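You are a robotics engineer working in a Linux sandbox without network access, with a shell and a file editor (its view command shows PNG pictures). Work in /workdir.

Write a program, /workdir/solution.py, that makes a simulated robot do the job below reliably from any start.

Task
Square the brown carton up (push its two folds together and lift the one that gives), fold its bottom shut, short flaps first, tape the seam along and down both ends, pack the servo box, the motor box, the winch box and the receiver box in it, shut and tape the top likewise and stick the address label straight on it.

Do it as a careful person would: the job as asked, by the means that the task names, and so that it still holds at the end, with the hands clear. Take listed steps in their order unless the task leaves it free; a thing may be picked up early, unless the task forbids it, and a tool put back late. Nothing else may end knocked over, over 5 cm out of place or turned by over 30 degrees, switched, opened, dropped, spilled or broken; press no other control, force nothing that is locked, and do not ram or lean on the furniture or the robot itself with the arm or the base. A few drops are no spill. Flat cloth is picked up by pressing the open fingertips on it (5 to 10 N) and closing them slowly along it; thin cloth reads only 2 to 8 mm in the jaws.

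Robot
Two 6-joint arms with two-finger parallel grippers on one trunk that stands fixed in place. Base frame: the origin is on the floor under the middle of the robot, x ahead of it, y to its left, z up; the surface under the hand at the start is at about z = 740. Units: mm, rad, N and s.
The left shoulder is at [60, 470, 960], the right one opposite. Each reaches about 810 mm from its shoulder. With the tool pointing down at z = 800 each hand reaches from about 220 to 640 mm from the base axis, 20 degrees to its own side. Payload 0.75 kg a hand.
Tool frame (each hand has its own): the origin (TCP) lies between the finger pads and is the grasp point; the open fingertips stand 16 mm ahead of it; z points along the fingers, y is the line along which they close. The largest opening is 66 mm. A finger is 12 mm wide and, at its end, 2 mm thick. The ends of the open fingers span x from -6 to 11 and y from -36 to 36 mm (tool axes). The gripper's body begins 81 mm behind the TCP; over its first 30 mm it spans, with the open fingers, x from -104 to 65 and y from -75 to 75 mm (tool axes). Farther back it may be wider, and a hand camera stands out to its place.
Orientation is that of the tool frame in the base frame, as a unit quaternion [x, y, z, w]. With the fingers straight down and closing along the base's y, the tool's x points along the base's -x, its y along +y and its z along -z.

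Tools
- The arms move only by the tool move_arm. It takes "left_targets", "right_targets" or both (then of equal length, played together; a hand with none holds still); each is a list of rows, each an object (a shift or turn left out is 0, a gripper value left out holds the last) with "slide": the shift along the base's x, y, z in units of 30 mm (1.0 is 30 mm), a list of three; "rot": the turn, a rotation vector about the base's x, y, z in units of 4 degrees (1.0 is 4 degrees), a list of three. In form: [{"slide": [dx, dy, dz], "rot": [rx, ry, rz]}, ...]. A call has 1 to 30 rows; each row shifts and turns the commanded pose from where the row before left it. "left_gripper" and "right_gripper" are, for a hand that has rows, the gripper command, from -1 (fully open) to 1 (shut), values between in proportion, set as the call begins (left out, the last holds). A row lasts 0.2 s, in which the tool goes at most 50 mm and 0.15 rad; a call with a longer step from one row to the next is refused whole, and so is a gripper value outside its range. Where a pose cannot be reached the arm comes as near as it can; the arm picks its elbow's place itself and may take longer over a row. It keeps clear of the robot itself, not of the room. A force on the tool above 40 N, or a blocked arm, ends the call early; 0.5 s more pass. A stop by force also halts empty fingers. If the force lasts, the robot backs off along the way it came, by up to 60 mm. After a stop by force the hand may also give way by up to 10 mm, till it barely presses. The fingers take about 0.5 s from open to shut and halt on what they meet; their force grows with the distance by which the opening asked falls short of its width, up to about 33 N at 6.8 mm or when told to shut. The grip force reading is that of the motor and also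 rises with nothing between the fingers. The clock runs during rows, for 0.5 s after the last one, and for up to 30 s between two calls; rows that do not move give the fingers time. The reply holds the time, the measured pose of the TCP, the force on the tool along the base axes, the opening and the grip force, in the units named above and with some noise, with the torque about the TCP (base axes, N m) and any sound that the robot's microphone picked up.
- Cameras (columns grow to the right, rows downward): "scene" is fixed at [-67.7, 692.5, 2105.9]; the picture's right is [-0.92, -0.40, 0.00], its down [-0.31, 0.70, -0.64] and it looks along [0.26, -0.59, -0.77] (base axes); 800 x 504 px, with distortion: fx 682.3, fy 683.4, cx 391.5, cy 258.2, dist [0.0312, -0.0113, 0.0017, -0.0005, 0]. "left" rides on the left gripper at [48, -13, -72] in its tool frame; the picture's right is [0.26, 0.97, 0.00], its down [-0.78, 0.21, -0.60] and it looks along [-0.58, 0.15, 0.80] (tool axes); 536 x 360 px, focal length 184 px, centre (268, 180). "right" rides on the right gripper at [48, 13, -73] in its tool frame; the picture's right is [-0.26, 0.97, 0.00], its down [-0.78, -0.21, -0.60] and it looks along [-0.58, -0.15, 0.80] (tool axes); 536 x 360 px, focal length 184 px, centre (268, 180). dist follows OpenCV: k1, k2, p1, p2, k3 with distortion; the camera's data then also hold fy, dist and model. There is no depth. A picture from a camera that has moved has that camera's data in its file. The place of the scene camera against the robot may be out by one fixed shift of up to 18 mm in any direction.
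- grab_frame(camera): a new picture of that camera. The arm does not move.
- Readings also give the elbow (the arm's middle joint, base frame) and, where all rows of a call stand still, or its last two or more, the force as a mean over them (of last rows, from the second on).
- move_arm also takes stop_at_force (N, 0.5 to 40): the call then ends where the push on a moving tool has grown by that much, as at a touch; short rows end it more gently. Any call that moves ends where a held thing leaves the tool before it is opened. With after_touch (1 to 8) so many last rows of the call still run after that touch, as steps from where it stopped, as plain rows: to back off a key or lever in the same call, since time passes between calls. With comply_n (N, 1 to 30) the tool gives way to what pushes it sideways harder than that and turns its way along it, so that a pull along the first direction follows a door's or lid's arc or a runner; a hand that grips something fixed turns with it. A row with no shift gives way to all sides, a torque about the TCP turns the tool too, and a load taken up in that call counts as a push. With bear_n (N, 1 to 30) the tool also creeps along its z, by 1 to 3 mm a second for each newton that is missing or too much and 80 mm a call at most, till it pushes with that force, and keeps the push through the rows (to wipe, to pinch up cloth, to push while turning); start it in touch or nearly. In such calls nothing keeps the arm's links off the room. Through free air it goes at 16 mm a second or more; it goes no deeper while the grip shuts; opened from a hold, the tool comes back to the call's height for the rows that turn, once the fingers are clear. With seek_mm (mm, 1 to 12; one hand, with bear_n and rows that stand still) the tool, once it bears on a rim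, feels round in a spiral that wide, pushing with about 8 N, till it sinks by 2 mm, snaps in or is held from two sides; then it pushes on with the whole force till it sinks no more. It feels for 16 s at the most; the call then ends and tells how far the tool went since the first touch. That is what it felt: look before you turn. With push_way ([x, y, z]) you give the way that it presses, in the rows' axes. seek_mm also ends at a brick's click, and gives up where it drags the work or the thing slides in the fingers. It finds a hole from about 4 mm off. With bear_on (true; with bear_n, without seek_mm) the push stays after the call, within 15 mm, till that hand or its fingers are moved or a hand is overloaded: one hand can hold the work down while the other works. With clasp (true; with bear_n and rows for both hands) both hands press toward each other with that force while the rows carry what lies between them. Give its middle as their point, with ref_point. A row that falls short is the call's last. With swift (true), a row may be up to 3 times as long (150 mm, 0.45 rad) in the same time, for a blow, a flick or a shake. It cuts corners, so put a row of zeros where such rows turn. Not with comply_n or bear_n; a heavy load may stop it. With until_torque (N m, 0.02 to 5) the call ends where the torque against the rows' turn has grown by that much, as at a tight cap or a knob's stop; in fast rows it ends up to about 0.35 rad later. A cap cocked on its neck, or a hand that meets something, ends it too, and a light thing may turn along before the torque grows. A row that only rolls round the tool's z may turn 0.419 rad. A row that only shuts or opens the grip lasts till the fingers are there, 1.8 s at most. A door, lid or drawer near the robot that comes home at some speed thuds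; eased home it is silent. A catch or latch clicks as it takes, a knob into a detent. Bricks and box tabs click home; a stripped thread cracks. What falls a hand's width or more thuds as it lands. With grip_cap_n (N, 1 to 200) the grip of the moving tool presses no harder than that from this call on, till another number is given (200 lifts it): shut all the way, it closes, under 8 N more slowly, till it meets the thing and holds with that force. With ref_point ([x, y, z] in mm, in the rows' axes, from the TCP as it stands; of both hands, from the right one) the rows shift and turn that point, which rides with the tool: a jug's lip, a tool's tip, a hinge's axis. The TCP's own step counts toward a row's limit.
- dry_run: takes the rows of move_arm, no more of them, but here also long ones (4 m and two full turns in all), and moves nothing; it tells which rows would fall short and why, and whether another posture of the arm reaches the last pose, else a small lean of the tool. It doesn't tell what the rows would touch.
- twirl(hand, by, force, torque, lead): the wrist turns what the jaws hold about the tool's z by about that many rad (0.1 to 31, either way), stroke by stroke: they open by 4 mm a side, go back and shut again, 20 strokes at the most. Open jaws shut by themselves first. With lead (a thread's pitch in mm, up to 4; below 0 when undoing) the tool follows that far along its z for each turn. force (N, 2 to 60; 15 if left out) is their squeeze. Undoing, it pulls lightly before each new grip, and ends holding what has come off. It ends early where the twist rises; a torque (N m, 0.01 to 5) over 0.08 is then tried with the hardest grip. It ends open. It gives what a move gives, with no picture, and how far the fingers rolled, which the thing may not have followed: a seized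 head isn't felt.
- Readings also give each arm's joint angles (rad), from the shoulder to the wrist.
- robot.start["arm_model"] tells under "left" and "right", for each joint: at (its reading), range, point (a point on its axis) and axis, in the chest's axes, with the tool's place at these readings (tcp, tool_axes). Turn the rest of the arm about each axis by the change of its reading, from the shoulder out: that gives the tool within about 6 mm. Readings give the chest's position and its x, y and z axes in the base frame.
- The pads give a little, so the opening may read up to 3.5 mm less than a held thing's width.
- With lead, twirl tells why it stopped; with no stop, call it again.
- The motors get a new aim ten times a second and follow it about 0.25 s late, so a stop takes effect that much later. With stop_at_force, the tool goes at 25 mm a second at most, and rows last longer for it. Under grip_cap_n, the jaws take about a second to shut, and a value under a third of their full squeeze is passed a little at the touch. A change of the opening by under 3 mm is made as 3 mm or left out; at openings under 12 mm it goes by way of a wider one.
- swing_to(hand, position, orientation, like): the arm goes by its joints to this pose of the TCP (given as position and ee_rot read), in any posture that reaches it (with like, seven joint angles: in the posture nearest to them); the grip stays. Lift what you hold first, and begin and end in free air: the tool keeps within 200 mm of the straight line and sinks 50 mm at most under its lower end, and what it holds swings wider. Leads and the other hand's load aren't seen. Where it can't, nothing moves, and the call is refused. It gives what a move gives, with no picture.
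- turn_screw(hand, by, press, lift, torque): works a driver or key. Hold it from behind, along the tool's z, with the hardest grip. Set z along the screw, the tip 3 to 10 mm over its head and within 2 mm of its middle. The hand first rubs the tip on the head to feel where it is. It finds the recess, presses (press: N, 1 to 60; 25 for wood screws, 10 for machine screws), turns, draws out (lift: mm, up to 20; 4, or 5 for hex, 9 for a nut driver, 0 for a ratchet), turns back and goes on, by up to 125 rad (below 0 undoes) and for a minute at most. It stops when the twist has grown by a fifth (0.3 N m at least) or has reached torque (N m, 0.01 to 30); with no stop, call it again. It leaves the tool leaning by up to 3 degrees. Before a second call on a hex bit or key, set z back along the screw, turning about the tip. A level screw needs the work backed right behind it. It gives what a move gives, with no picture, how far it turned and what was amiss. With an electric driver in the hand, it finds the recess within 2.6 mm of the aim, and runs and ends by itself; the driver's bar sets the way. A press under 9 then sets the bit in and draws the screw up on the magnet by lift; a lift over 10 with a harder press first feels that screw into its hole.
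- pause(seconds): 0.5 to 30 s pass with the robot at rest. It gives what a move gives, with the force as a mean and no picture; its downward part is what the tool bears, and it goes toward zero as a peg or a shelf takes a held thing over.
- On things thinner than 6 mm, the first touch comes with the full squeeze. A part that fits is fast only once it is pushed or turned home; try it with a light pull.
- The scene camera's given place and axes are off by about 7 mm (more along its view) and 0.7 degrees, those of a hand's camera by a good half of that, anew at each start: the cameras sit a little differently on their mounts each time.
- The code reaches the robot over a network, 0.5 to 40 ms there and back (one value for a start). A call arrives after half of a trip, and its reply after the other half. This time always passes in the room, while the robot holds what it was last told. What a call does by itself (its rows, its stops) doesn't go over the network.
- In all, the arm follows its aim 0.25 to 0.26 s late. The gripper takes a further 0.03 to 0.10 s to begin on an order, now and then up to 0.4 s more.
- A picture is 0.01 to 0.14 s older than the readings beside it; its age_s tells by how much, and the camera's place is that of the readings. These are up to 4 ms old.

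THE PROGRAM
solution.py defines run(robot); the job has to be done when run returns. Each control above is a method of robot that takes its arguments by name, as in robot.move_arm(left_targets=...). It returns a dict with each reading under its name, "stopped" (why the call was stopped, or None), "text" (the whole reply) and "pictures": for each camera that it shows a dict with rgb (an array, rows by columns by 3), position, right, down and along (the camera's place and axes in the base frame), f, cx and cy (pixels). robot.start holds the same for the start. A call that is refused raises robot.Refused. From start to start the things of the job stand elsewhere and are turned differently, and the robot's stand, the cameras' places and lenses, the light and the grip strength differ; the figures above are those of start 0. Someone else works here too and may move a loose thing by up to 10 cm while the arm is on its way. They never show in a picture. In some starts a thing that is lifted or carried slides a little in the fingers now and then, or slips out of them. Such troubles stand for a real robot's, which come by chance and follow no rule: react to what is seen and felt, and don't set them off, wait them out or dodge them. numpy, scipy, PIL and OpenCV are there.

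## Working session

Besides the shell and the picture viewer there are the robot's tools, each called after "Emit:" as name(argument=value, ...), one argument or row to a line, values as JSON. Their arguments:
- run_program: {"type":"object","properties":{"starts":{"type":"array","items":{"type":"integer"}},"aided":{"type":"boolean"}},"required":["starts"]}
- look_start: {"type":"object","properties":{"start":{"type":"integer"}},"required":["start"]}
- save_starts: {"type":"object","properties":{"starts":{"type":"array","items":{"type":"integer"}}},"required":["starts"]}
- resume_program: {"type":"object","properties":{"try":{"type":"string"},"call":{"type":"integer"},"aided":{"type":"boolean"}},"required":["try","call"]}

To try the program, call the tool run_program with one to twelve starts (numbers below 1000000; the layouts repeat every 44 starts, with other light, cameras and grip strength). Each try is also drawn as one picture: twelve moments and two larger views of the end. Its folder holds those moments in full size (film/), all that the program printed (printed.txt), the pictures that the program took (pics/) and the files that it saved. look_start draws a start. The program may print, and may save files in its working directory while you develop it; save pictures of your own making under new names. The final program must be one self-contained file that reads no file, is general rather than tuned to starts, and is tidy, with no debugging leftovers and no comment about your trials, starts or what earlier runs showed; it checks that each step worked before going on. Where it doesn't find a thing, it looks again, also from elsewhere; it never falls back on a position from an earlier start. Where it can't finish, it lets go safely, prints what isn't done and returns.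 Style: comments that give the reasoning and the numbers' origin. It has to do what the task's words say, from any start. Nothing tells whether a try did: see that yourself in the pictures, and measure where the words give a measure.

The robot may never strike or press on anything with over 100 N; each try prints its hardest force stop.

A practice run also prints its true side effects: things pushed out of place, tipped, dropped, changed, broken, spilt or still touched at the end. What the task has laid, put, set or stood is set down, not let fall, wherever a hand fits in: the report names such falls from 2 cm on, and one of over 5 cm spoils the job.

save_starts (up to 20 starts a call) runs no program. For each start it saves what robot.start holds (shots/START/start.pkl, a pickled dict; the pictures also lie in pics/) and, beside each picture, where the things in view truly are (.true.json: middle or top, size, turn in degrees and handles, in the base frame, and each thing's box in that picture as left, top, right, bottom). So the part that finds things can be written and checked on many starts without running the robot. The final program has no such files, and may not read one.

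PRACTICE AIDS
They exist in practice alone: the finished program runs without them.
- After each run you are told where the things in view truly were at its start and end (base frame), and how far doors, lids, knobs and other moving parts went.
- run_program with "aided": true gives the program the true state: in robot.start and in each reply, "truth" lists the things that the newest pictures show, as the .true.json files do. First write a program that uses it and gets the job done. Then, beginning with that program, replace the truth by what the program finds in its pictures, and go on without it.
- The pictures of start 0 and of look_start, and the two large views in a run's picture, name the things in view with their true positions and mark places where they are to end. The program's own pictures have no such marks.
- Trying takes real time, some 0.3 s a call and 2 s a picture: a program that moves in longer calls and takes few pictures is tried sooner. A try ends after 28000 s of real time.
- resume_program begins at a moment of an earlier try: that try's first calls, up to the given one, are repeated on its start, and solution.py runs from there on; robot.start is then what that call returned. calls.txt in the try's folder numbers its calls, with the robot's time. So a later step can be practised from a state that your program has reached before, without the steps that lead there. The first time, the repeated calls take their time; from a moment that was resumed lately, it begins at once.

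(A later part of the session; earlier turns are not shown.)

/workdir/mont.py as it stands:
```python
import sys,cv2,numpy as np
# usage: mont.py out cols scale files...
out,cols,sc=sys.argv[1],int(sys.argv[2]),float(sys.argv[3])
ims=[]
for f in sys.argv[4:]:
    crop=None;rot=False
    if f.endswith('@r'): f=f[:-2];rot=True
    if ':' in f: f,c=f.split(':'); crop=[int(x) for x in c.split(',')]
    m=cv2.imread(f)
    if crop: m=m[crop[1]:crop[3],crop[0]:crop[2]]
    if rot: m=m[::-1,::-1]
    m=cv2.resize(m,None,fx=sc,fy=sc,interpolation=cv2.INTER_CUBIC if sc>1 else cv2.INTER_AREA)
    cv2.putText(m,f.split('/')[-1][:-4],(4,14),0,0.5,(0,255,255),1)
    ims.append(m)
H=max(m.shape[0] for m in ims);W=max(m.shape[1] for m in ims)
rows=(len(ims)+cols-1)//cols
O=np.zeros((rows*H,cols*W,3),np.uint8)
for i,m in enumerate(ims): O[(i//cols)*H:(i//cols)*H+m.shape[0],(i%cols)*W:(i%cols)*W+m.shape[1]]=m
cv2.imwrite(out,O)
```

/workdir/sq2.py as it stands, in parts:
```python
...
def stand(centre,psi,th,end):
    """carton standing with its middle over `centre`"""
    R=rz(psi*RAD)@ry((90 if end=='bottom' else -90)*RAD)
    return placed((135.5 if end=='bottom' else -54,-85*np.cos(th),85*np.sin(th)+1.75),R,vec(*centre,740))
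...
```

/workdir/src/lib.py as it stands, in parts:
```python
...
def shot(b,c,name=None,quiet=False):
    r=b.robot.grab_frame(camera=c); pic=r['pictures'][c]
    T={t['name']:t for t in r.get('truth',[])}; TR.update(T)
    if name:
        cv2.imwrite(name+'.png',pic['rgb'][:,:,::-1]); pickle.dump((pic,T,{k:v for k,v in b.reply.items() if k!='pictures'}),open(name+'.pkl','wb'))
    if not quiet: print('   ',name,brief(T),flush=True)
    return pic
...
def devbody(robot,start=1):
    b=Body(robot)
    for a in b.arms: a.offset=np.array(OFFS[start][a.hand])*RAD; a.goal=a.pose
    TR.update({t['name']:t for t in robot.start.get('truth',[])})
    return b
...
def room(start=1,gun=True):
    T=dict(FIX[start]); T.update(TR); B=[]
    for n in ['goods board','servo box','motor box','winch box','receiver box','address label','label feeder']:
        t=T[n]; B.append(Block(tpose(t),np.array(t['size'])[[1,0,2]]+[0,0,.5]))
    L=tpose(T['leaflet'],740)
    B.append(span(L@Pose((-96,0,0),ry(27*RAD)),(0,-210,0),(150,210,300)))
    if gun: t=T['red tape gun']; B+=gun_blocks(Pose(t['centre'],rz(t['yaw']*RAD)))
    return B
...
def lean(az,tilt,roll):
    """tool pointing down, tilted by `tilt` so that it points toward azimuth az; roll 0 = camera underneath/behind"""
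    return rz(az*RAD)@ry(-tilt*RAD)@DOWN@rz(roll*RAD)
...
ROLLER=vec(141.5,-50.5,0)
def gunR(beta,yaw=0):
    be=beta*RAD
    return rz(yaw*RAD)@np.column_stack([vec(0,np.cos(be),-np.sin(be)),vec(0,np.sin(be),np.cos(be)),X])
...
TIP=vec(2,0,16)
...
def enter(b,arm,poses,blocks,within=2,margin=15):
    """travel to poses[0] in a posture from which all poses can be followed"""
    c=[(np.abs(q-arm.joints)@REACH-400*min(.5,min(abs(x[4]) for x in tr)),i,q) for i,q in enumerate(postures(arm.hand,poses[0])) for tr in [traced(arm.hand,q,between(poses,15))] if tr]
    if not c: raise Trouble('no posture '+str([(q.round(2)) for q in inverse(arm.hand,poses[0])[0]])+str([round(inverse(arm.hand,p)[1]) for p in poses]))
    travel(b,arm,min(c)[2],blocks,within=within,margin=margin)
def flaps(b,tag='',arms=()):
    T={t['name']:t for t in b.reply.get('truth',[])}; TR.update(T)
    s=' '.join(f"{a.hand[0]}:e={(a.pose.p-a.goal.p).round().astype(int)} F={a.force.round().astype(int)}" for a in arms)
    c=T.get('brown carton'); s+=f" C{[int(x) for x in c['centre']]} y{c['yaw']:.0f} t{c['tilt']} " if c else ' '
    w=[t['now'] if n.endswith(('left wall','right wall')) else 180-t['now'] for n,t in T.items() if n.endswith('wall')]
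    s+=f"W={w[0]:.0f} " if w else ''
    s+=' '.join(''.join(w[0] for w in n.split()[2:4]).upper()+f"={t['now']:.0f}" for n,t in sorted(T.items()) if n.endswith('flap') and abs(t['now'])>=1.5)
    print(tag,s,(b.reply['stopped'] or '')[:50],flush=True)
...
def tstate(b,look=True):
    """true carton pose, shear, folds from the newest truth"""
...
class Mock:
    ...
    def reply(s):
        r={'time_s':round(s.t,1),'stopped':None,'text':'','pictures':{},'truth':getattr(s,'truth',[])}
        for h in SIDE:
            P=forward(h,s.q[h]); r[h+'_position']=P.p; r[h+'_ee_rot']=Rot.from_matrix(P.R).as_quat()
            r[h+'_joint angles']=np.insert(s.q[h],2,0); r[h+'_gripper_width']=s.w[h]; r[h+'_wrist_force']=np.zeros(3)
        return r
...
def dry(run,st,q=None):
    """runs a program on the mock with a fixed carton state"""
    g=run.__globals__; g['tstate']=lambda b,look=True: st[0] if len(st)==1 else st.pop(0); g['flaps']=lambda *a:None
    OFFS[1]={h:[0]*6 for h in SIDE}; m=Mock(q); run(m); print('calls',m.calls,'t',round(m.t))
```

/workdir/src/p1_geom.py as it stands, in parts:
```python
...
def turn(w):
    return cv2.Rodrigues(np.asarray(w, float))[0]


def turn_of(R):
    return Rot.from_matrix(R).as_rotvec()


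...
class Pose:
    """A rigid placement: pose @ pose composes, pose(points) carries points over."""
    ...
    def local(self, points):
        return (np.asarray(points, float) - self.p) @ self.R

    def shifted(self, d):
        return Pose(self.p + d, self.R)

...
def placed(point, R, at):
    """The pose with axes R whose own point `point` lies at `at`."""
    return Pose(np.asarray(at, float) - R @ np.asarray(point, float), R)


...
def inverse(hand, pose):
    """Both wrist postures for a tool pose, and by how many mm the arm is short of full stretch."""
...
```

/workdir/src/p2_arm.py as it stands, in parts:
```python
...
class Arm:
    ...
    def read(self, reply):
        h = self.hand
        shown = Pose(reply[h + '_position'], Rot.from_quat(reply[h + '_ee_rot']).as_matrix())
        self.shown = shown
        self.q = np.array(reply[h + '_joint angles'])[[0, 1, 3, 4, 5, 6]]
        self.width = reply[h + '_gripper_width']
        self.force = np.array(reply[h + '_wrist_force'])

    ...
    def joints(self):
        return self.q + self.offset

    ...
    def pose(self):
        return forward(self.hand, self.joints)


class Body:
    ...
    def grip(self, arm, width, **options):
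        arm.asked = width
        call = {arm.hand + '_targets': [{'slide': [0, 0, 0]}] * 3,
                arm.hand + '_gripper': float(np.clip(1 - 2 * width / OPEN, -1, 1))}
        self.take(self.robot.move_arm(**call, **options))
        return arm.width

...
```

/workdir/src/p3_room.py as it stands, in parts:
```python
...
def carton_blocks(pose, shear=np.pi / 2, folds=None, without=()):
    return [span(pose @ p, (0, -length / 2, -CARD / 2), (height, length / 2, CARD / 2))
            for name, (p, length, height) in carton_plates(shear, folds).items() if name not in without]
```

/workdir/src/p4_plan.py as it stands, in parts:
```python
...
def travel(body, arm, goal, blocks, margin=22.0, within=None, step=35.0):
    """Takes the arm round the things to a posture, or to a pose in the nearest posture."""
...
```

View /workdir/v/a.png

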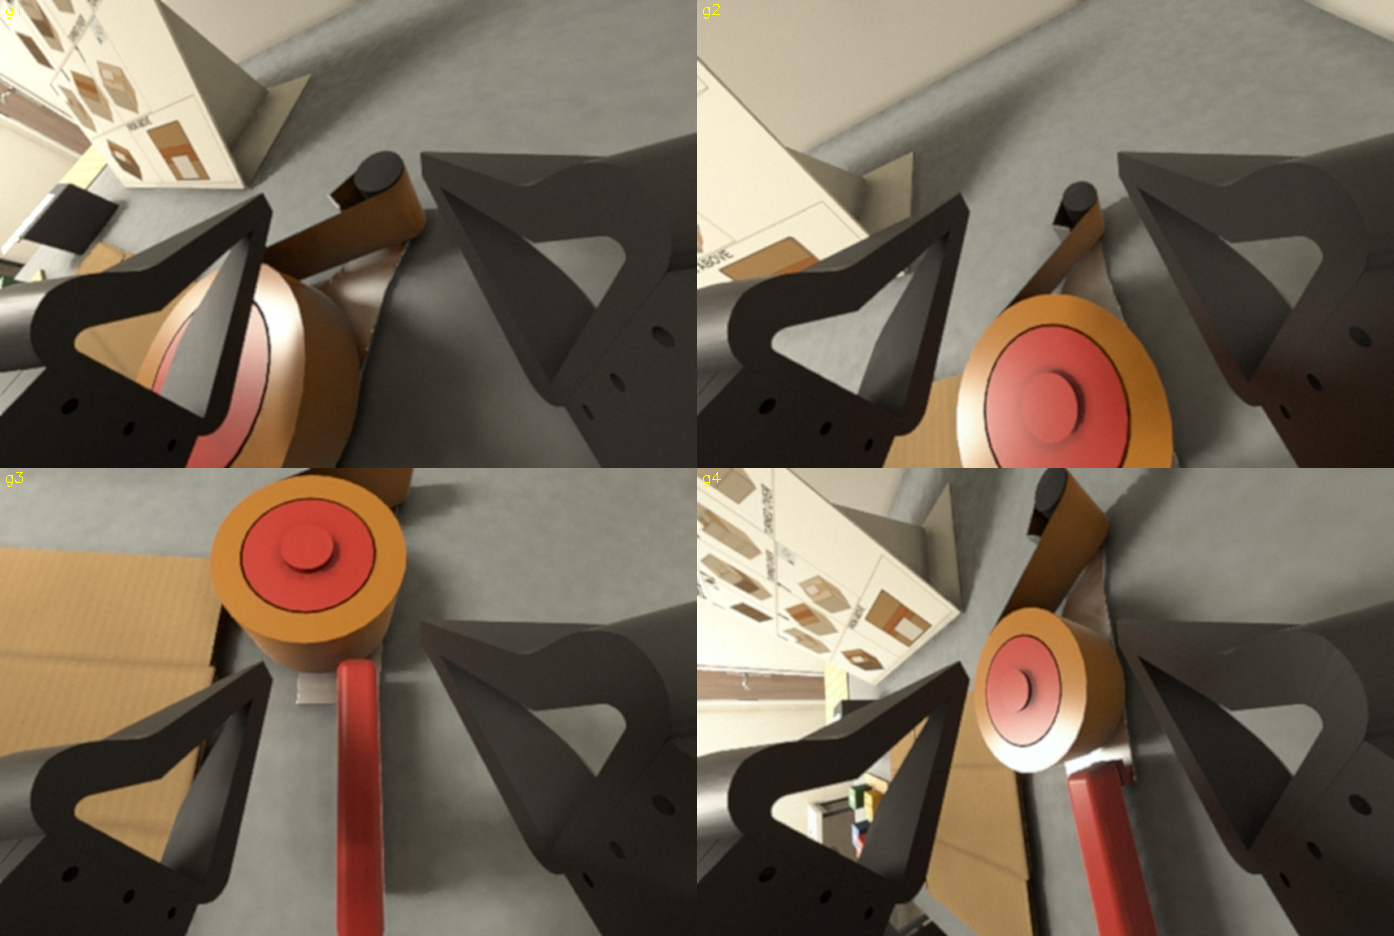

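```bash
cd /workdir; cat > tape1.py <<'E'
def tgun(b):
    for c in ('right','scene','left'):
        t={t['name']:t for t in b.robot.grab_frame(camera=c).get('truth',[])}.get('red tape gun')
        if t: return t
GB=np.array([(x,-18,0,22) for x in (-135,-100,-65,-30)]+[(40,7,0,58),(100,-40,0,30),(135,-45,0,28)],float)
def fetch(b,G,blocks):
    Rt=b.right; R0=G.R@DOWN; g=vec(-92,-18.5,4); P=Pose(G(g),R0)
    b.grip(Rt,50); travel(b,Rt,P.shifted(Z*60),blocks,within=3); b.go(Rt,P,within=2,step=10)
    print('w',b.grip(Rt,0)); tip=vec(150,-50,-29)
    arc=lambda phi: Pose(G(tip+ry(phi*RAD)@(g-tip)),R0)
    b.go(Rt,*[arc(p) for p in (8,15,23,30,38,45,52,58)],arc(58).shifted(Z*70),step=15,within=3)
    t=tgun(b); GH=Rt.pose.inv()@Pose(t['centre'],rz(t['yaw']*RAD)@ry(t['tilt']*RAD))
    print('GH',GH.p,turn_of(GH.R)/RAD,GH.local([0,0,0])); Rt.load=np.column_stack([GH(GB[:,:3]),GB[:,3]])
    return GH
def gunat(K,GH,be,x,z,y=0): return placed(ROLLER,K.R@gunR(be,-90),K([x,y,z]))@GH.inv()
def gunsay(b,K,tag):
    t=tgun(b); print(tag,'gunK',K.local(t['centre']),'tilt',t['tilt'],'F',b.right.force,'e',K.R.T@(b.right.pose.p-b.right.goal.p),[n['name'] for n in b.reply.get('truth',[]) if 'carton' not in n['name'] and 'box' not in n['name']])
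E
cat > solution.py <<'E'
import sys; sys.path.insert(0,'/workdir/src')
from lib import *
for f in ('close1','sq2','tape1'): exec(open(f'/workdir/{f}.py').read())
def run(robot):
    b=devbody(robot); L,Rt=b.left,b.right
    st=tstate(b); K=rim(st,'bottom'); RM=room(gun=False)+carton_blocks(*st)
    GH=fetch(b,Pose([467,-516,769],rz(4*RAD)),RM)
    g=lambda *a: gunat(K,GH,*a)
    enter(b,Rt,[g(92,165,-45),g(92,135,-45),g(90,130,14),g(70,60,14)],RM); shot(b,'right','t0',True); gunsay(b,K,'pre')
    b.go(Rt,g(92,140,-45),step=6,within=2)
    b.go(Rt,g(92,122,-45),step=4,press=[Rt]); flaps(b,'wall',[Rt]); gunsay(b,K,'wall'); shot(b,'scene','t1',True)
    b.go(Rt,g(92,124,-5),step=4,press=[Rt]); flaps(b,'up',[Rt]); gunsay(b,K,'up'); shot(b,'right','t2',True)
    b.go(Rt,g(90,122,4),g(85,112,6),g(75,90,4),step=4,press=[Rt]); flaps(b,'over',[Rt])
    b.go(Rt,g(70,20,4),step=6,press=[Rt]); flaps(b,'top',[Rt]); gunsay(b,K,'top'); shot(b,'right','t3',True); shot(b,'scene','t4',True); shot(b,'left','t5',True)
E
python - <<'E'
import sys; sys.path.insert(0,'/workdir'); 
import solution as S; from solution import *
C=stand((387,-163),24,90*RAD,'bottom'); st=(C,1.57,{(w,'bottom'):1.57 for w in WALLS}); K=rim(st,'bottom')
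q=lambda h,P:min(inverse(h,P)[0],key=lambda q:abs(q[3]))
def tg(b): return dict(centre=b.right.pose.p+vec(54,17,-82),yaw=4,tilt=56)
S.tgun=tg; S.shot=lambda *a:0; S.gunsay=lambda *a:0
dry(run,[st],{'right':q('right',Pose(K([-20,-17,120]),DOWN)),'left':q('left',placed(TIP,lean(-65,35,0),K([-97,0,8])))})
E
```

```text
w 0.0
GH [-55.1  13.2  82. ] [   0. -124.   -0.] [-98.8 -13.2   0.2]Traceback (most recent call last):
  File "<stdin>", line 7, in <module>
  File "/workdir/src/lib.py", line 276, in dry
    OFFS[1]={h:[0]*6 for h in SIDE}; m=Mock(q); run(m); print('calls',m.calls,'t',round(m.t))
                                                ~~~^^^
  File "/workdir/solution.py", line 9, in run
    enter(b,Rt,[g(92,165,-45),g(92,135,-45),g(90,130,14),g(70,60,14)],RM); shot(b,'right','t0',True); gunsay(b,K,'pre')
    ~~~~~^^^^^^^^^^^^^^^^^^^^^^^^^^^^^^^^^^^^^^^^^^^^^^^^^^^^^^^^^^^^^^^^
  File "/workdir/src/lib.py", line 139, in enter
    if not c: raise Trouble('no posture '+str([(q.round(2)) for q in inverse(arm.hand,poses[0])[0]])+str([round(inverse(arm.hand,p)[1]) for p in poses]))
              ^^^^^^^^^^^^^^^^^^^^^^^^^^^^^^^^^^^^^^^^^^^^^^^^^^^^^^^^^^^^^^^^^^^^^^^^^^^^^^^^^^^^^^^^^^^^^^^^^^^^^^^^^^^^^^^^^^^^^^^^^^^^^^^^^^^^^^^^^^^
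lib.Trouble: no posture [array([ 0.2, -0.1,  1.6,  0.2,  1.1,  2.9]), array([ 0.2, -0.1,  1.6, -3. , -1.1, -0.2])][151, 155, 111, 84]
```

```bash
cd /workdir; sed -i 's/R0=G.R@DOWN; g=/R0=G.R@DOWN@rz(np.pi); g=/; s/for c in (.right.,.scene.,.left.):/for c in ("scene","left","right"):/' tape1.py; cat > k3.py <<'E'
import sys; sys.path.insert(0,'/workdir'); 
import solution as S; from solution import *
C=stand((387,-163),24,90*RAD,'bottom'); st=(C,1.57,{(w,'bottom'):1.57 for w in WALLS}); K=rim(st,'bottom')
q=lambda h,P:min(inverse(h,P)[0],key=lambda q:abs(q[3]))
def tg(b): return dict(centre=b.right.pose.p+vec(54,17,-82),yaw=4,tilt=56)
S.tgun=tg; S.shot=lambda *a:0; S.gunsay=lambda b,*a:print(b.right.joints.round(2))
dry(run,[st],{'right':q('right',Pose(K([-20,-17,120]),DOWN)),'left':q('left',placed(TIP,lean(-65,35,0),K([-97,0,8])))})
E
python k3.py
```

```text
w 0.0
GH [ 55.1 -13.2  82. ] [-158.9   -0.   -84.5] [-98.8 -13.2   0.2]
[ 0.2 -0.1  1.6  0.2  1.1 -0.2]
[ 0.3 -0.2  1.7  0.1  1.1 -0.1]
[ 0.3 -0.1  1.5  0.1  1.2 -0.1]
[ 1.1  0.1  1.2 -0.6  1.5  0.5]
calls 12 t 41
```

Emit:
resume_program(
  try="038_start1",
  call=152,
  aided=true,
)

```text
start 1: the program ran to its end; ended at 241 s after 33 calls; force stops 0; side effects: post carton back bottom is still touched; post carton front bottom is still touched; post gun is still touched; picture: runs/039_start1/film.png
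truly, at the start (base frame, mm): brown carton middle [395.0, -148.0, 742.0], turned -90.0 degrees; servo box middle [289.0, 159.0, 765.0], turned -96.0 degrees; brown carton inside top [350.0, -148.0, 828.0], turned -90.0 degrees; motor box middle [279.0, 59.0, 769.0], turned -96.0 degrees; winch box middle [382.0, 149.0, 767.0], turned -96.0 degrees; receiver box middle [372.0, 50.0, 761.0], turned -96.0 degrees; address label middle [519.0, 82.0, 815.0], turned -90.0 degrees; goods board middle [331.0, 104.0, 744.0], turned -96.0 degrees; brown carton back wall middle [395.0, -318.0, 752.0], turned to 178.0 degrees (shut 90.0, open 0.0); brown carton back bottom flap middle [301.0, -318.0, 752.0], turned to 0.0 degrees (shut 90.0, open 0.0); brown carton left wall middle [395.0, -113.0, 749.0], turned to 2.0 degrees (shut 90.0, open 0.0); brown carton front bottom flap middle [301.0, -148.0, 742.0], turned to 0.0 degrees (shut 90.0, open 0.0); brown carton left bottom flap middle [305.0, -113.0, 749.0], turned to 0.0 degrees (shut 90.0, open 0.0); brown carton right wall middle [395.0, -353.0, 745.0], turned to 2.0 degrees (shut 90.0, open 0.0); brown carton right bottom flap middle [305.0, -353.0, 745.0], turned to -0.0 degrees (shut 90.0, open 0.0); brown carton back top flap middle [489.0, -318.0, 752.0], turned to 0.0 degrees (shut 90.0, open 0.0)
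truly, at the end (base frame, mm): brown carton middle [310.0, -199.0, 876.0], turned -66.0 degrees; servo box middle [272.0, 185.0, 765.0], turned -93.0 degrees; brown carton inside top [389.0, -163.0, 921.0], turned -66.0 degrees; motor box middle [267.0, 86.0, 769.0], turned -93.0 degrees; winch box middle [366.0, 180.0, 767.0], turned -93.0 degrees; receiver box middle [363.0, 90.0, 761.0], turned -94.0 degrees; address label middle [519.0, 82.0, 815.0], turned -90.0 degrees; brown carton left bottom flap middle [357.0, -89.0, 923.0], turned to 90.0 degrees (shut 90.0, open 0.0); brown carton left wall middle [338.0, -50.0, 876.0], turned to 91.1 degrees (shut 90.0, open 0.0); brown carton front bottom flap middle [349.0, -181.0, 927.0], turned to 90.3 degrees (shut 90.0, open 0.0); brown carton back bottom flap middle [427.0, -142.0, 927.0], turned to 90.3 degrees (shut 90.0, open 0.0); red tape gun middle [404.0, -181.0, 1090.0], turned -60.0 degrees; brown carton back wall middle [467.0, -124.0, 876.0], turned to 88.9 degrees (shut 90.0, open 0.0); brown carton left top flap middle [340.0, -54.0, 787.0], turned to 5.9 degrees (shut 90.0, open 0.0); brown carton right bottom flap middle [420.0, -234.0, 923.0], turned to 90.0 degrees (shut 90.0, open 0.0); brown carton front top flap middle [309.0, -199.0, 783.0], turned to -1.9 degrees (shut 90.0, open 0.0)
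truly, parts that move: brown carton back wall turns from 90 (shut) to 0 (open) degrees: 178 at the start, 88.6 to 178 on the way, 88.9 at the end; brown carton back bottom flap turns from 90 (shut) to 0 (open) degrees: 0 at the start, -2.7 to 90.3 on the way, 90.3 at the end; brown carton left wall turns from 90 (shut) to 0 (open) degrees: 2 at the start, 2 to 91.4 on the way, 91.1 at the end; brown carton front bottom flap turns from 90 (shut) to 0 (open) degrees: 0 at the start, 0 to 90.3 on the way, 90.3 at the end; brown carton left bottom flap turns from 90 (shut) to 0 (open) degrees: 0 at the start, 0 to 90 on the way, 90 at the end; brown carton right wall turns from 90 (shut) to 0 (open) degrees: 2 at the start, 2 to 91.4 on the way, 91.1 at the end; brown carton right bottom flap turns from 90 (shut) to 0 (open) degrees: -0 at the start, -0 to 90 on the way, 90 at the end; brown carton back top flap turns from 90 (shut) to 0 (open) degrees: 0 at the start, -4 to 0 on the way, -0.2 at the end
   >> taken
w 21.8
GH [ 62.  -19.9  75.2] [161.7   0.2  78.9] [-97.4 -20.1  -2.6]
pre gunK [216.7   7.4  94.4] tilt 93 F [-6.9 -2.5 -6.4] e [ 0.9 -0.4  1.2] ['address label', 'red tape gun']
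wall r:e=[ 2 -5 -3] F=[10 -2 -3] C[310, -199, 876] y-66 t90 W=91 BB=90 FB=90 FT=-2 LB=90 LT=6 RB=90 
wall gunK [184.1   5.7  90.4] tilt 92 F [ 9.9 -1.8 -3. ] e [ 5.2 -0.6 -3.4] ['address label', 'red tape gun']
up r:e=[ 2 -4 -1] F=[ -8  -4 -12] C[310, -199, 876] y-66 t90 W=91 BB=90 FB=90 FT=-2 LB=90 LT=6 RB=90 
up gunK [184.9   7.5 134.4] tilt 92 F [ -8.4  -3.8 -11.6] e [ 4.6  0.6 -0.6] ['address label', 'red tape gun']
   >> heard: rip
over r:e=[1 1 9] F=[-5 -8 -4] C[310, -199, 876] y-66 t90 W=91 BB=90 FB=90 FT=-2 LB=90 LT=6 RB=90 
   >> heard: rip, rip
top r:e=[1 2 6] F=[ -4 -11  -6] C[310, -199, 876] y-66 t90 W=91 BB=90 FB=90 FT=-2 LB=90 LT=6 RB=90 
top gunK [ 24.6   9.6 163.4] tilt 92 F [ -3.7 -11.4  -5.6] e [-1.5  2.2  5.9] ['address label', 'red tape gun']
```

```bash
cd /workdir; python mont.py v/a.png 2 1.0 runs/039_start1/film/11* runs/039_start1/t4.png:200,80,600,400 runs/039_start1/t5.png runs/039_start1/t3.png; tail -22 runs/039_start1/calls.txt | tr '\n' ';'
```

```text
164 212.4 s move_arm;165 212.5 s grab_frame;166 219.1 s move_arm;167 222.6 s move_arm;168 223.3 s move_arm;169 224.0 s move_arm;170 224.1 s grab_frame;171 224.1 s grab_frame;172 225.6 s move_arm;173 226.3 s move_arm;174 227.8 s move_arm;175 227.9 s grab_frame;176 227.9 s grab_frame;177 230.7 s move_arm;178 230.7 s grab_frame;179 230.7 s grab_frame;180 237.0 s move_arm;181 240.8 s move_arm;182 240.8 s grab_frame;183 240.8 s grab_frame;184 240.8 s grab_frame;185 240.9 s grab_frame;
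```

View /workdir/v/a.png

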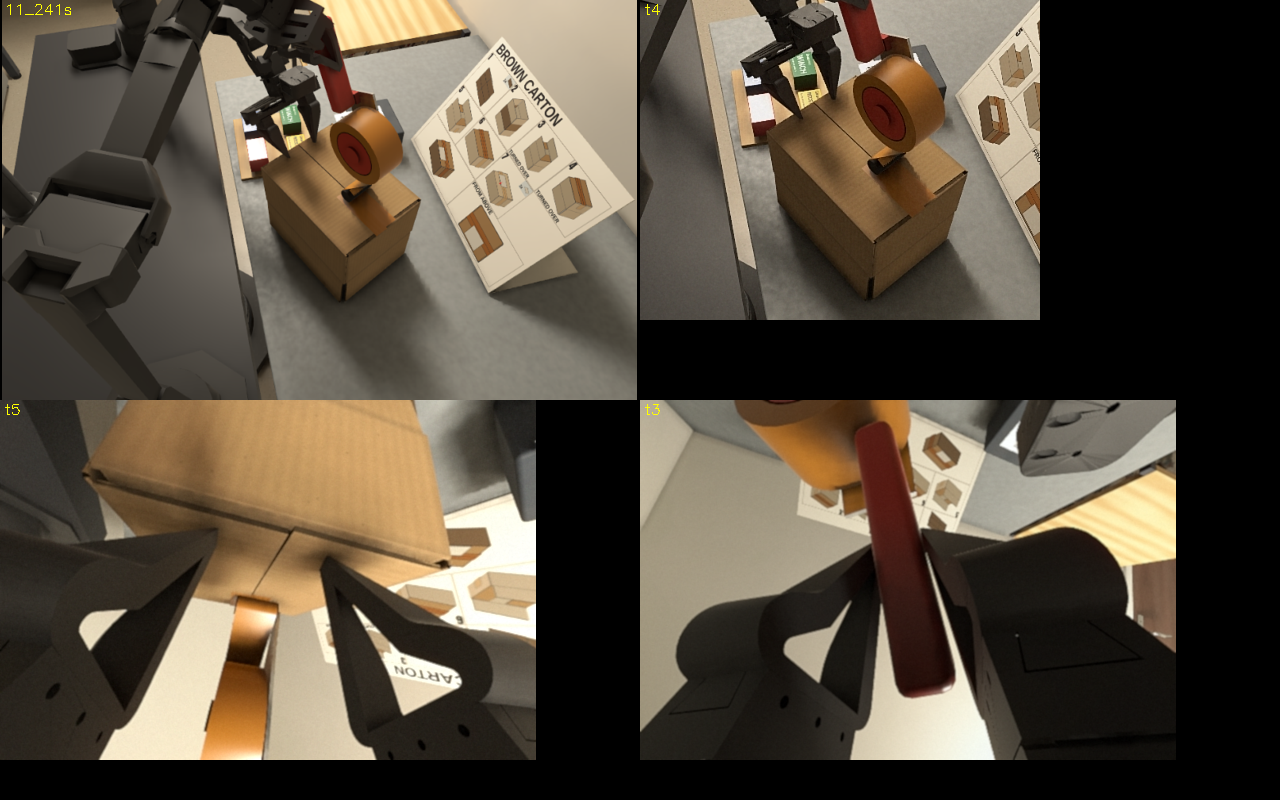

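```bash
cd /workdir; python - <<'E'
import cv2,numpy as np
o=[]
for f in ('t1','t4'):
    m=cv2.imread(f'runs/039_start1/{f}.png')[190:390,330:550].astype(float)
    m=np.clip((m/255)**.6*300,0,255).astype('u1'); o.append(cv2.resize(m,None,fx=3,fy=3,interpolation=cv2.INTER_CUBIC))
cv2.imwrite('v/a.png',np.hstack(o))
E
```

```text
(no output)
```

View /workdir/v/a.png

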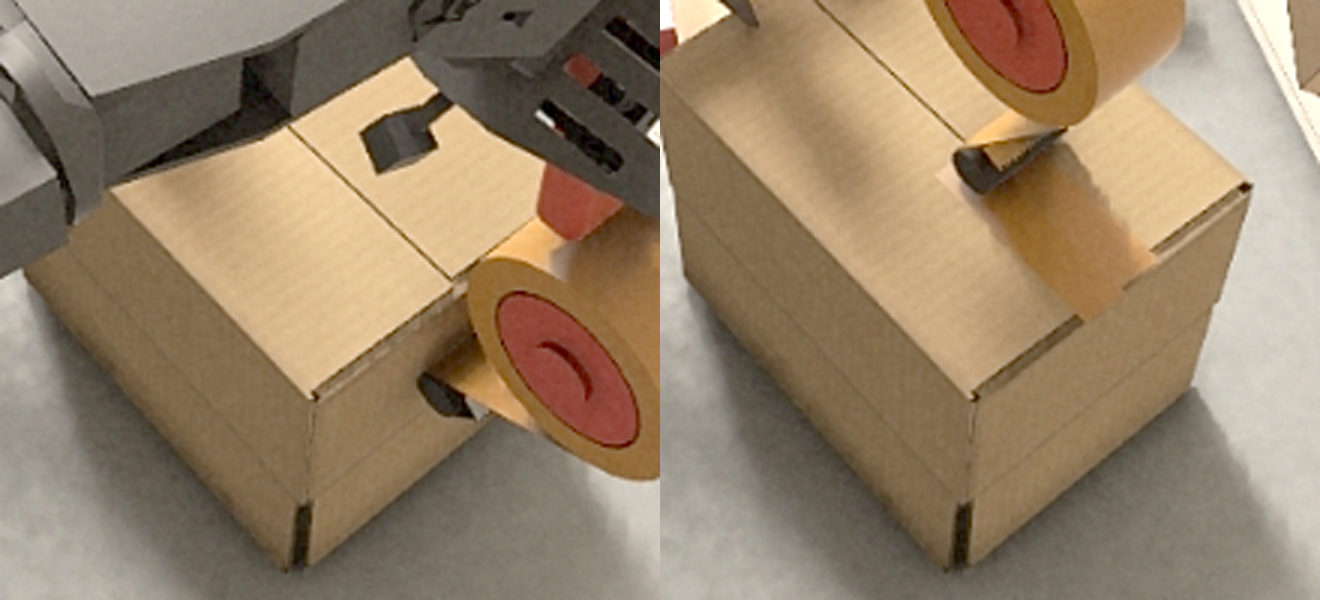

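```bash
cd /workdir; cat >> tape1.py <<'E'
GH1=Pose([62,-19.9,75.2],turn(vec(161.7,0.2,78.9)*RAD))
def width(b): return b.right.width
E
cat > solution.py <<'E'
import sys; sys.path.insert(0,'/workdir/src')
from lib import *
for f in ('close1','sq2','tape1'): exec(open(f'/workdir/{f}.py').read())
def run(robot):
    b=devbody(robot); L,Rt=b.left,b.right
    st=tstate(b); K=rim(st,'bottom'); g=lambda *a: gunat(K,GH1,*a)
    for be,x in ((100,122),(100,110),(115,118),(135,118)):
        b.go(Rt,g(be,150,-50),step=15,within=2)
        b.go(Rt,g(be,x,-50),step=4,press=[Rt]); gunsay(b,K,f'{be} {x} w={Rt.width}')
        b.go(Rt,g(be,x,-15),step=4,press=[Rt]); flaps(b,'up',[Rt])
        if 'rip' in b.reply['text']: break
        b.go(Rt,g(be,150,-15),step=15)
    shot(b,'scene','t1',True)
E
```

```text
(no output)
```

Emit:
resume_program(
  try="039_start1",
  call=173,
  aided=true,
)

```text
start 1: the program ran to its end; ended at 235 s after 10 calls; force stops 0; side effects: post carton back bottom is still touched; post carton front bottom is still touched; post gun is still touched; picture: runs/040_start1/film.png
truly, at the start (base frame, mm): brown carton middle [395.0, -148.0, 742.0], turned -90.0 degrees; servo box middle [289.0, 159.0, 765.0], turned -96.0 degrees; brown carton inside top [350.0, -148.0, 828.0], turned -90.0 degrees; motor box middle [279.0, 59.0, 769.0], turned -96.0 degrees; winch box middle [382.0, 149.0, 767.0], turned -96.0 degrees; receiver box middle [372.0, 50.0, 761.0], turned -96.0 degrees; address label middle [519.0, 82.0, 815.0], turned -90.0 degrees; goods board middle [331.0, 104.0, 744.0], turned -96.0 degrees; brown carton back wall middle [395.0, -318.0, 752.0], turned to 178.0 degrees (shut 90.0, open 0.0); brown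 carton back bottom flap middle [301.0, -318.0, 752.0], turned to 0.0 degrees (shut 90.0, open 0.0); brown carton left wall middle [395.0, -113.0, 749.0], turned to 2.0 degrees (shut 90.0, open 0.0); brown carton front bottom flap middle [301.0, -148.0, 742.0], turned to 0.0 degrees (shut 90.0, open 0.0); brown carton left bottom flap middle [305.0, -113.0, 749.0], turned to 0.0 degrees (shut 90.0, open 0.0); brown carton right wall middle [395.0, -353.0, 745.0], turned to 2.0 degrees (shut 90.0, open 0.0); brown carton right bottom flap middle [305.0, -353.0, 745.0], turned to -0.0 degrees (shut 90.0, open 0.0); brown carton back top flap middle [489.0, -318.0, 752.0], turned to 0.0 degrees (shut 90.0, open 0.0)
truly, at the end (base frame, mm): brown carton middle [310.0, -199.0, 876.0], turned -66.0 degrees; servo box middle [272.0, 185.0, 765.0], turned -93.0 degrees; brown carton inside top [389.0, -163.0, 921.0], turned -66.0 degrees; motor box middle [267.0, 86.0, 769.0], turned -93.0 degrees; winch box middle [366.0, 180.0, 767.0], turned -93.0 degrees; address label middle [519.0, 82.0, 815.0], turned -90.0 degrees; brown carton left bottom flap middle [357.0, -89.0, 923.0], turned to 90.0 degrees (shut 90.0, open 0.0); brown carton left wall middle [338.0, -50.0, 876.0], turned to 91.2 degrees (shut 90.0, open 0.0); brown carton front bottom flap middle [349.0, -181.0, 927.0], turned to 90.3 degrees (shut 90.0, open 0.0); brown carton back bottom flap middle [427.0, -142.0, 927.0], turned to 90.3 degrees (shut 90.0, open 0.0); red tape gun middle [479.0, -342.0, 1046.0], turned 91.0 degrees; brown carton back wall middle [467.0, -124.0, 876.0], turned to 88.8 degrees (shut 90.0, open 0.0); brown carton left top flap middle [340.0, -54.0, 787.0], turned to 5.9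 degrees (shut 90.0, open 0.0); brown carton right bottom flap middle [420.0, -234.0, 923.0], turned to 90.0 degrees (shut 90.0, open 0.0); brown carton front top flap middle [309.0, -199.0, 783.0], turned to -1.9 degrees (shut 90.0, open 0.0); brown carton back top flap middle [467.0, -124.0, 783.0], turned to -0.2 degrees (shut 90.0, open 0.0)
truly, parts that move: brown carton back wall turns from 90 (shut) to 0 (open) degrees: 178 at the start, 88.8 to 178 on the way, 88.8 at the end; brown carton back bottom flap turns from 90 (shut) to 0 (open) degrees: 0 at the start, 0 to 90.3 on the way, 90.3 at the end; brown carton left wall turns from 90 (shut) to 0 (open) degrees: 2 at the start, 2 to 91.2 on the way, 91.2 at the end; brown carton front bottom flap turns from 90 (shut) to 0 (open) degrees: 0 at the start, 0 to 90.3 on the way, 90.3 at the end; brown carton left bottom flap turns from 90 (shut) to 0 (open) degrees: 0 at the start, 0 to 90 on the way, 90 at the end; brown carton right wall turns from 90 (shut) to 0 (open) degrees: 2 at the start, 2 to 91.1 on the way, 91.1 at the end; brown carton right bottom flap turns from 90 (shut) to 0 (open) degrees: -0 at the start, -0 to 90 on the way, 90 at the end; brown carton back top flap turns from 90 (shut) to 0 (open) degrees: 0 at the start, -1.1 to 0 on the way, -0.2 at the end
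100 122 w=21.8 gunK [202.7   8.8  81.4] tilt 92 F [13.9 -2.2  0.4] e [4.7 0.7 1. ] ['address label', 'red tape gun']
up r:e=[ 3 -2  4] F=[ -9  -5 -12] C[310, -199, 876] y-66 t90 W=91 BB=90 FB=90 FT=-2 LB=90 LT=6 RB=90
```

```bash
cd /workdir; cat > solution.py <<'E'
import sys; sys.path.insert(0,'/workdir/src')
from lib import *
for f in ('close1','sq2','tape1'): exec(open(f'/workdir/{f}.py').read())
def run(robot):
    b=devbody(robot); L,Rt=b.left,b.right
    st=tstate(b); K=rim(st,'bottom'); g=lambda *a: gunat(K,GH1,*a)
    for i,(be,x) in enumerate(((100,122),(100,110),(115,118),(135,118))):
        b.go(Rt,g(be,150,-50),step=15,within=2)
        b.go(Rt,g(be,x,-50),step=4,press=[Rt]); gunsay(b,K,f'{be} {x} w={Rt.width}')
        b.go(Rt,g(be,x,-15),step=4,press=[Rt]); flaps(b,'up',[Rt]); rip='heard' in b.reply['text']
        shot(b,'scene',f'u{i}',True)
        if rip: break
        b.go(Rt,g(be,150,-15),step=15)
    b.go(Rt,g(be,x,4),g(85,112,6),g(75,90,4),step=4,press=[Rt]); flaps(b,'over',[Rt])
    b.go(Rt,g(70,20,4),step=6,press=[Rt]); flaps(b,'top',[Rt]); shot(b,'scene','t4',True)
E
cat > zoom.py <<'E'
import sys,cv2,numpy as np
x0,y0,x1,y1,s=map(float,sys.argv[1].split(',')); o=[]
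for f in sys.argv[2:]:
    m=cv2.imread(f)[int(y0):int(y1),int(x0):int(x1)].astype(float)
    m=np.clip((m/255)**.6*290,0,255).astype('u1'); o.append(cv2.resize(m,None,fx=s,fy=s,interpolation=cv2.INTER_CUBIC))
cv2.imwrite('/workdir/v/a.png',np.hstack(o))
E
```

```text
(no output)
```

Emit:
resume_program(
  try="039_start1",
  call=173,
  aided=true,
)

```text
start 1: the program ran to its end; ended at 282 s after 37 calls; force stops 0; side effects: post carton back bottom is still touched; post carton front bottom is still touched; post gun is still touched; picture: runs/041_start1/film.png
truly, at the start (base frame, mm): brown carton middle [395.0, -148.0, 742.0], turned -90.0 degrees; servo box middle [289.0, 159.0, 765.0], turned -96.0 degrees; brown carton inside top [350.0, -148.0, 828.0], turned -90.0 degrees; motor box middle [279.0, 59.0, 769.0], turned -96.0 degrees; winch box middle [382.0, 149.0, 767.0], turned -96.0 degrees; receiver box middle [372.0, 50.0, 761.0], turned -96.0 degrees; address label middle [519.0, 82.0, 815.0], turned -90.0 degrees; goods board middle [331.0, 104.0, 744.0], turned -96.0 degrees; brown carton back wall middle [395.0, -318.0, 752.0], turned to 178.0 degrees (shut 90.0, open 0.0); brown carton back bottom flap middle [301.0, -318.0, 752.0], turned to 0.0 degrees (shut 90.0, open 0.0); brown carton left wall middle [395.0, -113.0, 749.0], turned to 2.0 degrees (shut 90.0, open 0.0); brown carton front bottom flap middle [301.0, -148.0, 742.0], turned to 0.0 degrees (shut 90.0, open 0.0); brown carton left bottom flap middle [305.0, -113.0, 749.0], turned to 0.0 degrees (shut 90.0, open 0.0); brown carton right wall middle [395.0, -353.0, 745.0], turned to 2.0 degrees (shut 90.0, open 0.0); brown carton right bottom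 flap middle [305.0, -353.0, 745.0], turned to -0.0 degrees (shut 90.0, open 0.0); brown carton back top flap middle [489.0, -318.0, 752.0], turned to 0.0 degrees (shut 90.0, open 0.0)
truly, at the end (base frame, mm): brown carton middle [310.0, -199.0, 876.0], turned -66.0 degrees; servo box middle [272.0, 185.0, 765.0], turned -93.0 degrees; brown carton inside top [389.0, -163.0, 921.0], turned -66.0 degrees; motor box middle [267.0, 86.0, 769.0], turned -93.0 degrees; winch box middle [366.0, 180.0, 767.0], turned -93.0 degrees; receiver box middle [363.0, 90.0, 761.0], turned -94.0 degrees; address label middle [519.0, 82.0, 815.0], turned -90.0 degrees; brown carton left bottom flap middle [357.0, -89.0, 923.0], turned to 90.0 degrees (shut 90.0, open 0.0); brown carton left wall middle [339.0, -50.0, 876.0], turned to 91.2 degrees (shut 90.0, open 0.0); brown carton front bottom flap middle [350.0, -181.0, 927.0], turned to 90.3 degrees (shut 90.0, open 0.0); brown carton back bottom flap middle [428.0, -142.0, 927.0], turned to 90.3 degrees (shut 90.0, open 0.0); red tape gun middle [413.0, -182.0, 1090.0], turned -56.0 degrees; brown carton back wall middle [467.0, -124.0, 876.0], turned to 88.8 degrees (shut 90.0, open 0.0); brown carton left top flap middle [341.0, -54.0, 787.0], turned to 6.0 degrees (shut 90.0, open 0.0); brown carton right bottom flap middle [420.0, -234.0, 923.0], turned to 90.0 degrees (shut 90.0, open 0.0); brown carton front top flap middle [309.0, -199.0, 783.0], turned to -1.9 degrees (shut 90.0, open 0.0)
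truly, parts that move: brown carton back wall turns from 90 (shut) to 0 (open) degrees: 178 at the start, 88.8 to 178 on the way, 88.8 at the end; brown carton back bottom flap turns from 90 (shut) to 0 (open) degrees: 0 at the start, 0 to 90.3 on the way, 90.3 at the end; brown carton left wall turns from 90 (shut) to 0 (open) degrees: 2 at the start, 2 to 91.2 on the way, 91.2 at the end; brown carton front bottom flap turns from 90 (shut) to 0 (open) degrees: 0 at the start, 0 to 90.3 on the way, 90.3 at the end; brown carton left bottom flap turns from 90 (shut) to 0 (open) degrees: 0 at the start, 0 to 90 on the way, 90 at the end; brown carton right wall turns from 90 (shut) to 0 (open) degrees: 2 at the start, 2 to 2 on the way, 2 at the end; brown carton right bottom flap turns from 90 (shut) to 0 (open) degrees: -0 at the start, -0 to 90 on the way, 90 at the end; brown carton back top flap turns from 90 (shut) to 0 (open) degrees: 0 at the start, -0.2 to 0 on the way, -0.1 at the end
100 122 w=21.8 gunK [202.7   8.8  81.4] tilt 92 F [13.9 -2.2  0.4] e [4.7 0.7 1. ] ['address label', 'red tape gun']
up r:e=[ 3 -3  4] F=[ -9  -5 -12] C[310, -199, 876] y-66 t90 W=91 BB=90 FB=90 FT=-2 LB=90 LT=6 RB=90 
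100 110 w=21.8 gunK [196.9   8.1  81.4] tilt 93 F [13.3 -2.2  0.6] e [7.5 0.6 0.9] ['address label', 'red tape gun']
up r:e=[ 3 -5  4] F=[ -8  -4 -11] C[310, -199, 876] y-66 t90 W=91 BB=90 FB=90 FT=-2 LB=90 LT=6 RB=90 
115 118 w=21.8 gunK [233.6   6.8  50.4] tilt 93 F [14.1 -5.5 -0.9] e [ 8.6 -1.5 -4.6] ['address label', 'red tape gun']
up r:e=[ 3 -7  0] F=[  3  -4 -10] C[310, -199, 876] y-66 t90 W=91 BB=90 FB=90 FT=-2 LB=90 LT=6 RB=90 
135 118 w=22.6 gunK [263.5   9.8   5.4] tilt 92 F [ 14.2 -10.3  -5.1] e [ 6.5 -2.4 -5.7] ['address label', 'red tape gun']
up r:e=[ 5 -5 -3] F=[  3  -5 -11] C[310, -199, 876] y-66 t90 W=91 BB=90 FB=90 FT=-2 LB=90 LT=6 RB=90 
over r:e=[ 7 -2  4] F=[ -4 -11  -8] C[310, -199, 876] y-66 t90 W=91 BB=90 FB=90 FT=-2 LB=90 LT=6 RB=90 
top r:e=[5 2 7] F=[ -3 -11  -6] C[310, -199, 876] y-66 t90 W=91 BB=90 FB=90 FT=-2 LB=90 LT=6 RB=90
```

```bash
cd /workdir; python zoom.py 350,190,550,390,1.6 runs/041_start1/u[0-3].png runs/041_start1/t4.png
```

```text
(no output)
```

View /workdir/v/a.png

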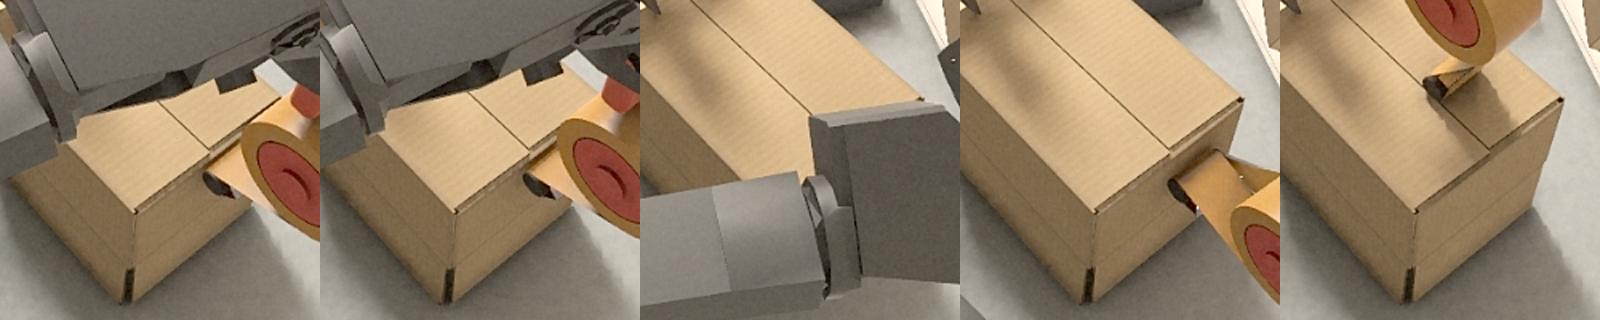

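```bash
cd /workdir; cat > solution.py <<'E'
import sys; sys.path.insert(0,'/workdir/src')
from lib import *
for f in ('close1','sq2','tape1'): exec(open(f'/workdir/{f}.py').read())
def run(robot):
    b=devbody(robot); L,Rt=b.left,b.right
    st=tstate(b); K=rim(st,'bottom'); g=lambda *a: gunat(K,GH1,*a,-16)
    for i,(be,x) in enumerate(((92,122),(100,112),(120,116))):
        b.go(Rt,g(be,150,-50),step=15,within=2)
        b.go(Rt,g(be,x,-50),step=4,press=[Rt]); gunsay(b,K,f'{be} {x} w={Rt.width}'); print(tgun(b))
        b.go(Rt,g(be,x,-15),step=4,press=[Rt]); flaps(b,'up',[Rt]); rip='heard' in b.reply['text']
        shot(b,'scene',f'u{i}',True)
        if rip: break
        if i<2: b.go(Rt,g(be,150,-15),step=15)
    b.go(Rt,g(be,x,4),g(85,112,6),g(75,90,4),step=4,press=[Rt]); flaps(b,'over',[Rt])
    b.go(Rt,g(70,20,4),step=6,press=[Rt]); flaps(b,'top',[Rt]); shot(b,'scene','t4',True); shot(b,'left','t5',True)
E
```

```text
(no output)
```

Emit:
resume_program(
  try="039_start1",
  call=173,
  aided=true,
)

```text
start 1: the program ran to its end; ended at 270 s after 35 calls; force stops 0; side effects: post carton back bottom is still touched; post carton front bottom is still touched; post gun is still touched; picture: runs/042_start1/film.png
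truly, at the start (base frame, mm): brown carton middle [395.0, -148.0, 742.0], turned -90.0 degrees; servo box middle [289.0, 159.0, 765.0], turned -96.0 degrees; brown carton inside top [350.0, -148.0, 828.0], turned -90.0 degrees; motor box middle [279.0, 59.0, 769.0], turned -96.0 degrees; winch box middle [382.0, 149.0, 767.0], turned -96.0 degrees; receiver box middle [372.0, 50.0, 761.0], turned -96.0 degrees; address label middle [519.0, 82.0, 815.0], turned -90.0 degrees; goods board middle [331.0, 104.0, 744.0], turned -96.0 degrees; brown carton back wall middle [395.0, -318.0, 752.0], turned to 178.0 degrees (shut 90.0, open 0.0); brown carton back bottom flap middle [301.0, -318.0, 752.0], turned to 0.0 degrees (shut 90.0, open 0.0); brown carton left wall middle [395.0, -113.0, 749.0], turned to 2.0 degrees (shut 90.0, open 0.0); brown carton front bottom flap middle [301.0, -148.0, 742.0], turned to 0.0 degrees (shut 90.0, open 0.0); brown carton left bottom flap middle [305.0, -113.0, 749.0], turned to 0.0 degrees (shut 90.0, open 0.0); brown carton right wall middle [395.0, -353.0, 745.0], turned to 2.0 degrees (shut 90.0, open 0.0); brown carton right bottom flap middle [305.0, -353.0, 745.0], turned to -0.0 degrees (shut 90.0, open 0.0); brown carton back top flap middle [489.0, -318.0, 752.0], turned to 0.0 degrees (shut 90.0, open 0.0)
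truly, at the end (base frame, mm): brown carton middle [310.0, -199.0, 876.0], turned -66.0 degrees; servo box middle [272.0, 185.0, 765.0], turned -93.0 degrees; brown carton inside top [389.0, -163.0, 921.0], turned -66.0 degrees; motor box middle [267.0, 86.0, 769.0], turned -93.0 degrees; winch box middle [366.0, 180.0, 767.0], turned -93.0 degrees; receiver box middle [363.0, 90.0, 761.0], turned -94.0 degrees; address label middle [519.0, 82.0, 815.0], turned -90.0 degrees; brown carton left bottom flap middle [357.0, -89.0, 923.0], turned to 90.0 degrees (shut 90.0, open 0.0); brown carton left wall middle [339.0, -50.0, 876.0], turned to 91.2 degrees (shut 90.0, open 0.0); brown carton front bottom flap middle [349.0, -181.0, 927.0], turned to 90.3 degrees (shut 90.0, open 0.0); brown carton back bottom flap middle [428.0, -142.0, 927.0], turned to 90.3 degrees (shut 90.0, open 0.0); red tape gun middle [397.0, -187.0, 1090.0], turned -54.0 degrees; brown carton back wall middle [467.0, -124.0, 876.0], turned to 88.8 degrees (shut 90.0, open 0.0); brown carton left top flap middle [341.0, -54.0, 787.0], turned to 5.9 degrees (shut 90.0, open 0.0); brown carton right bottom flap middle [420.0, -234.0, 923.0], turned to 90.0 degrees (shut 90.0, open 0.0); brown carton front top flap middle [309.0, -199.0, 783.0], turned to -1.9 degrees (shut 90.0, open 0.0)
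truly, parts that move: brown carton back wall turns from 90 (shut) to 0 (open) degrees: 178 at the start, 88.8 to 178 on the way, 88.8 at the end; brown carton back bottom flap turns from 90 (shut) to 0 (open) degrees: 0 at the start, 0 to 90.3 on the way, 90.3 at the end; brown carton left wall turns from 90 (shut) to 0 (open) degrees: 2 at the start, 2 to 91.2 on the way, 91.2 at the end; brown carton front bottom flap turns from 90 (shut) to 0 (open) degrees: 0 at the start, 0 to 90.3 on the way, 90.3 at the end; brown carton left bottom flap turns from 90 (shut) to 0 (open) degrees: 0 at the start, 0 to 90 on the way, 90 at the end; brown carton right wall turns from 90 (shut) to 0 (open) degrees: 2 at the start, 2 to 91.2 on the way, 91.2 at the end; brown carton right bottom flap turns from 90 (shut) to 0 (open) degrees: -0 at the start, -0 to 90 on the way, 90 at the end; brown carton back top flap turns from 90 (shut) to 0 (open) degrees: 0 at the start, -0.2 to 0 on the way, -0.2 at the end
92 122 w=21.8 gunK [185.5  -9.8  88.4] tilt 92 F [12.3 -0.2  0.1] e [ 6.4 -0.6 -0.6] ['address label', 'red tape gun']
{'name': 'red tape gun', 'centre': [454.0, -335.0, 1015.0], 'size': [307.0, 125.0, 58.0], 'yaw': 11.0, 'tilt': 92, 'foot_top_z': [860.0, 1170.0], 'handles': [[443.0, -320.0, 1108.0]]}
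up r:e=[ 3 -4  1] F=[ -7  -6 -12] C[310, -199, 876] y-66 t90 W=91 BB=90 FB=90 FT=-2 LB=90 LT=6 RB=90 
100 112 w=21.8 gunK [198.1 -11.1  77.4] tilt 92 F [13.3 -1.5  0.6] e [ 6.6 -2.2 -2.5] ['address label', 'red tape gun', 'label feeder']
{'name': 'red tape gun', 'centre': [458.0, -347.0, 1004.0], 'size': [307.0, 125.0, 58.0], 'yaw': 93.0, 'tilt': 92, 'foot_top_z': [845.0, 1163.0], 'handles': [[451.0, -340.0, 1099.0]]}
up r:e=[ 2 -4  1] F=[ -6  -5 -10] C[310, -199, 876] y-66 t90 W=91 BB=90 FB=90 FT=-2 LB=90 LT=6 RB=90 
120 116 w=22.2 gunK [240.5  -9.4  38.4] tilt 92 F [14.  -7.  -2.3] e [ 7.1 -2.9 -5.7] ['address label', 'red tape gun']
{'name': 'red tape gun', 'centre': [477.0, -385.0, 965.0], 'size': [307.0, 125.0, 58.0], 'yaw': 108.0, 'tilt': 92, 'foot_top_z': [799.0, 1132.0], 'handles': [[482.0, -408.0, 1058.0]]}
up r:e=[ 3 -4 -2] F=[  4  -3 -11] C[310, -199, 876] y-66 t90 W=91 BB=90 FB=90 FT=-2 LB=90 LT=6 RB=90 
   >> heard: rip
   >> heard: rip
over r:e=[ 5 -2  3] F=[ -3 -12  -8] C[310, -199, 876] y-66 t90 W=91 BB=90 FB=90 FT=-2 LB=90 LT=6 RB=90 
   >> heard: rip, rip
top r:e=[3 3 5] F=[ -3 -11  -5] C[310, -199, 876] y-66 t90 W=91 BB=90 FB=90 FT=-2 LB=90 LT=6 RB=90
```

```bash
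cd /workdir; python zoom.py 350,190,550,390,2 runs/042_start1/u[0-3].png runs/042_start1/t4.png
```

```text
(no output)
```

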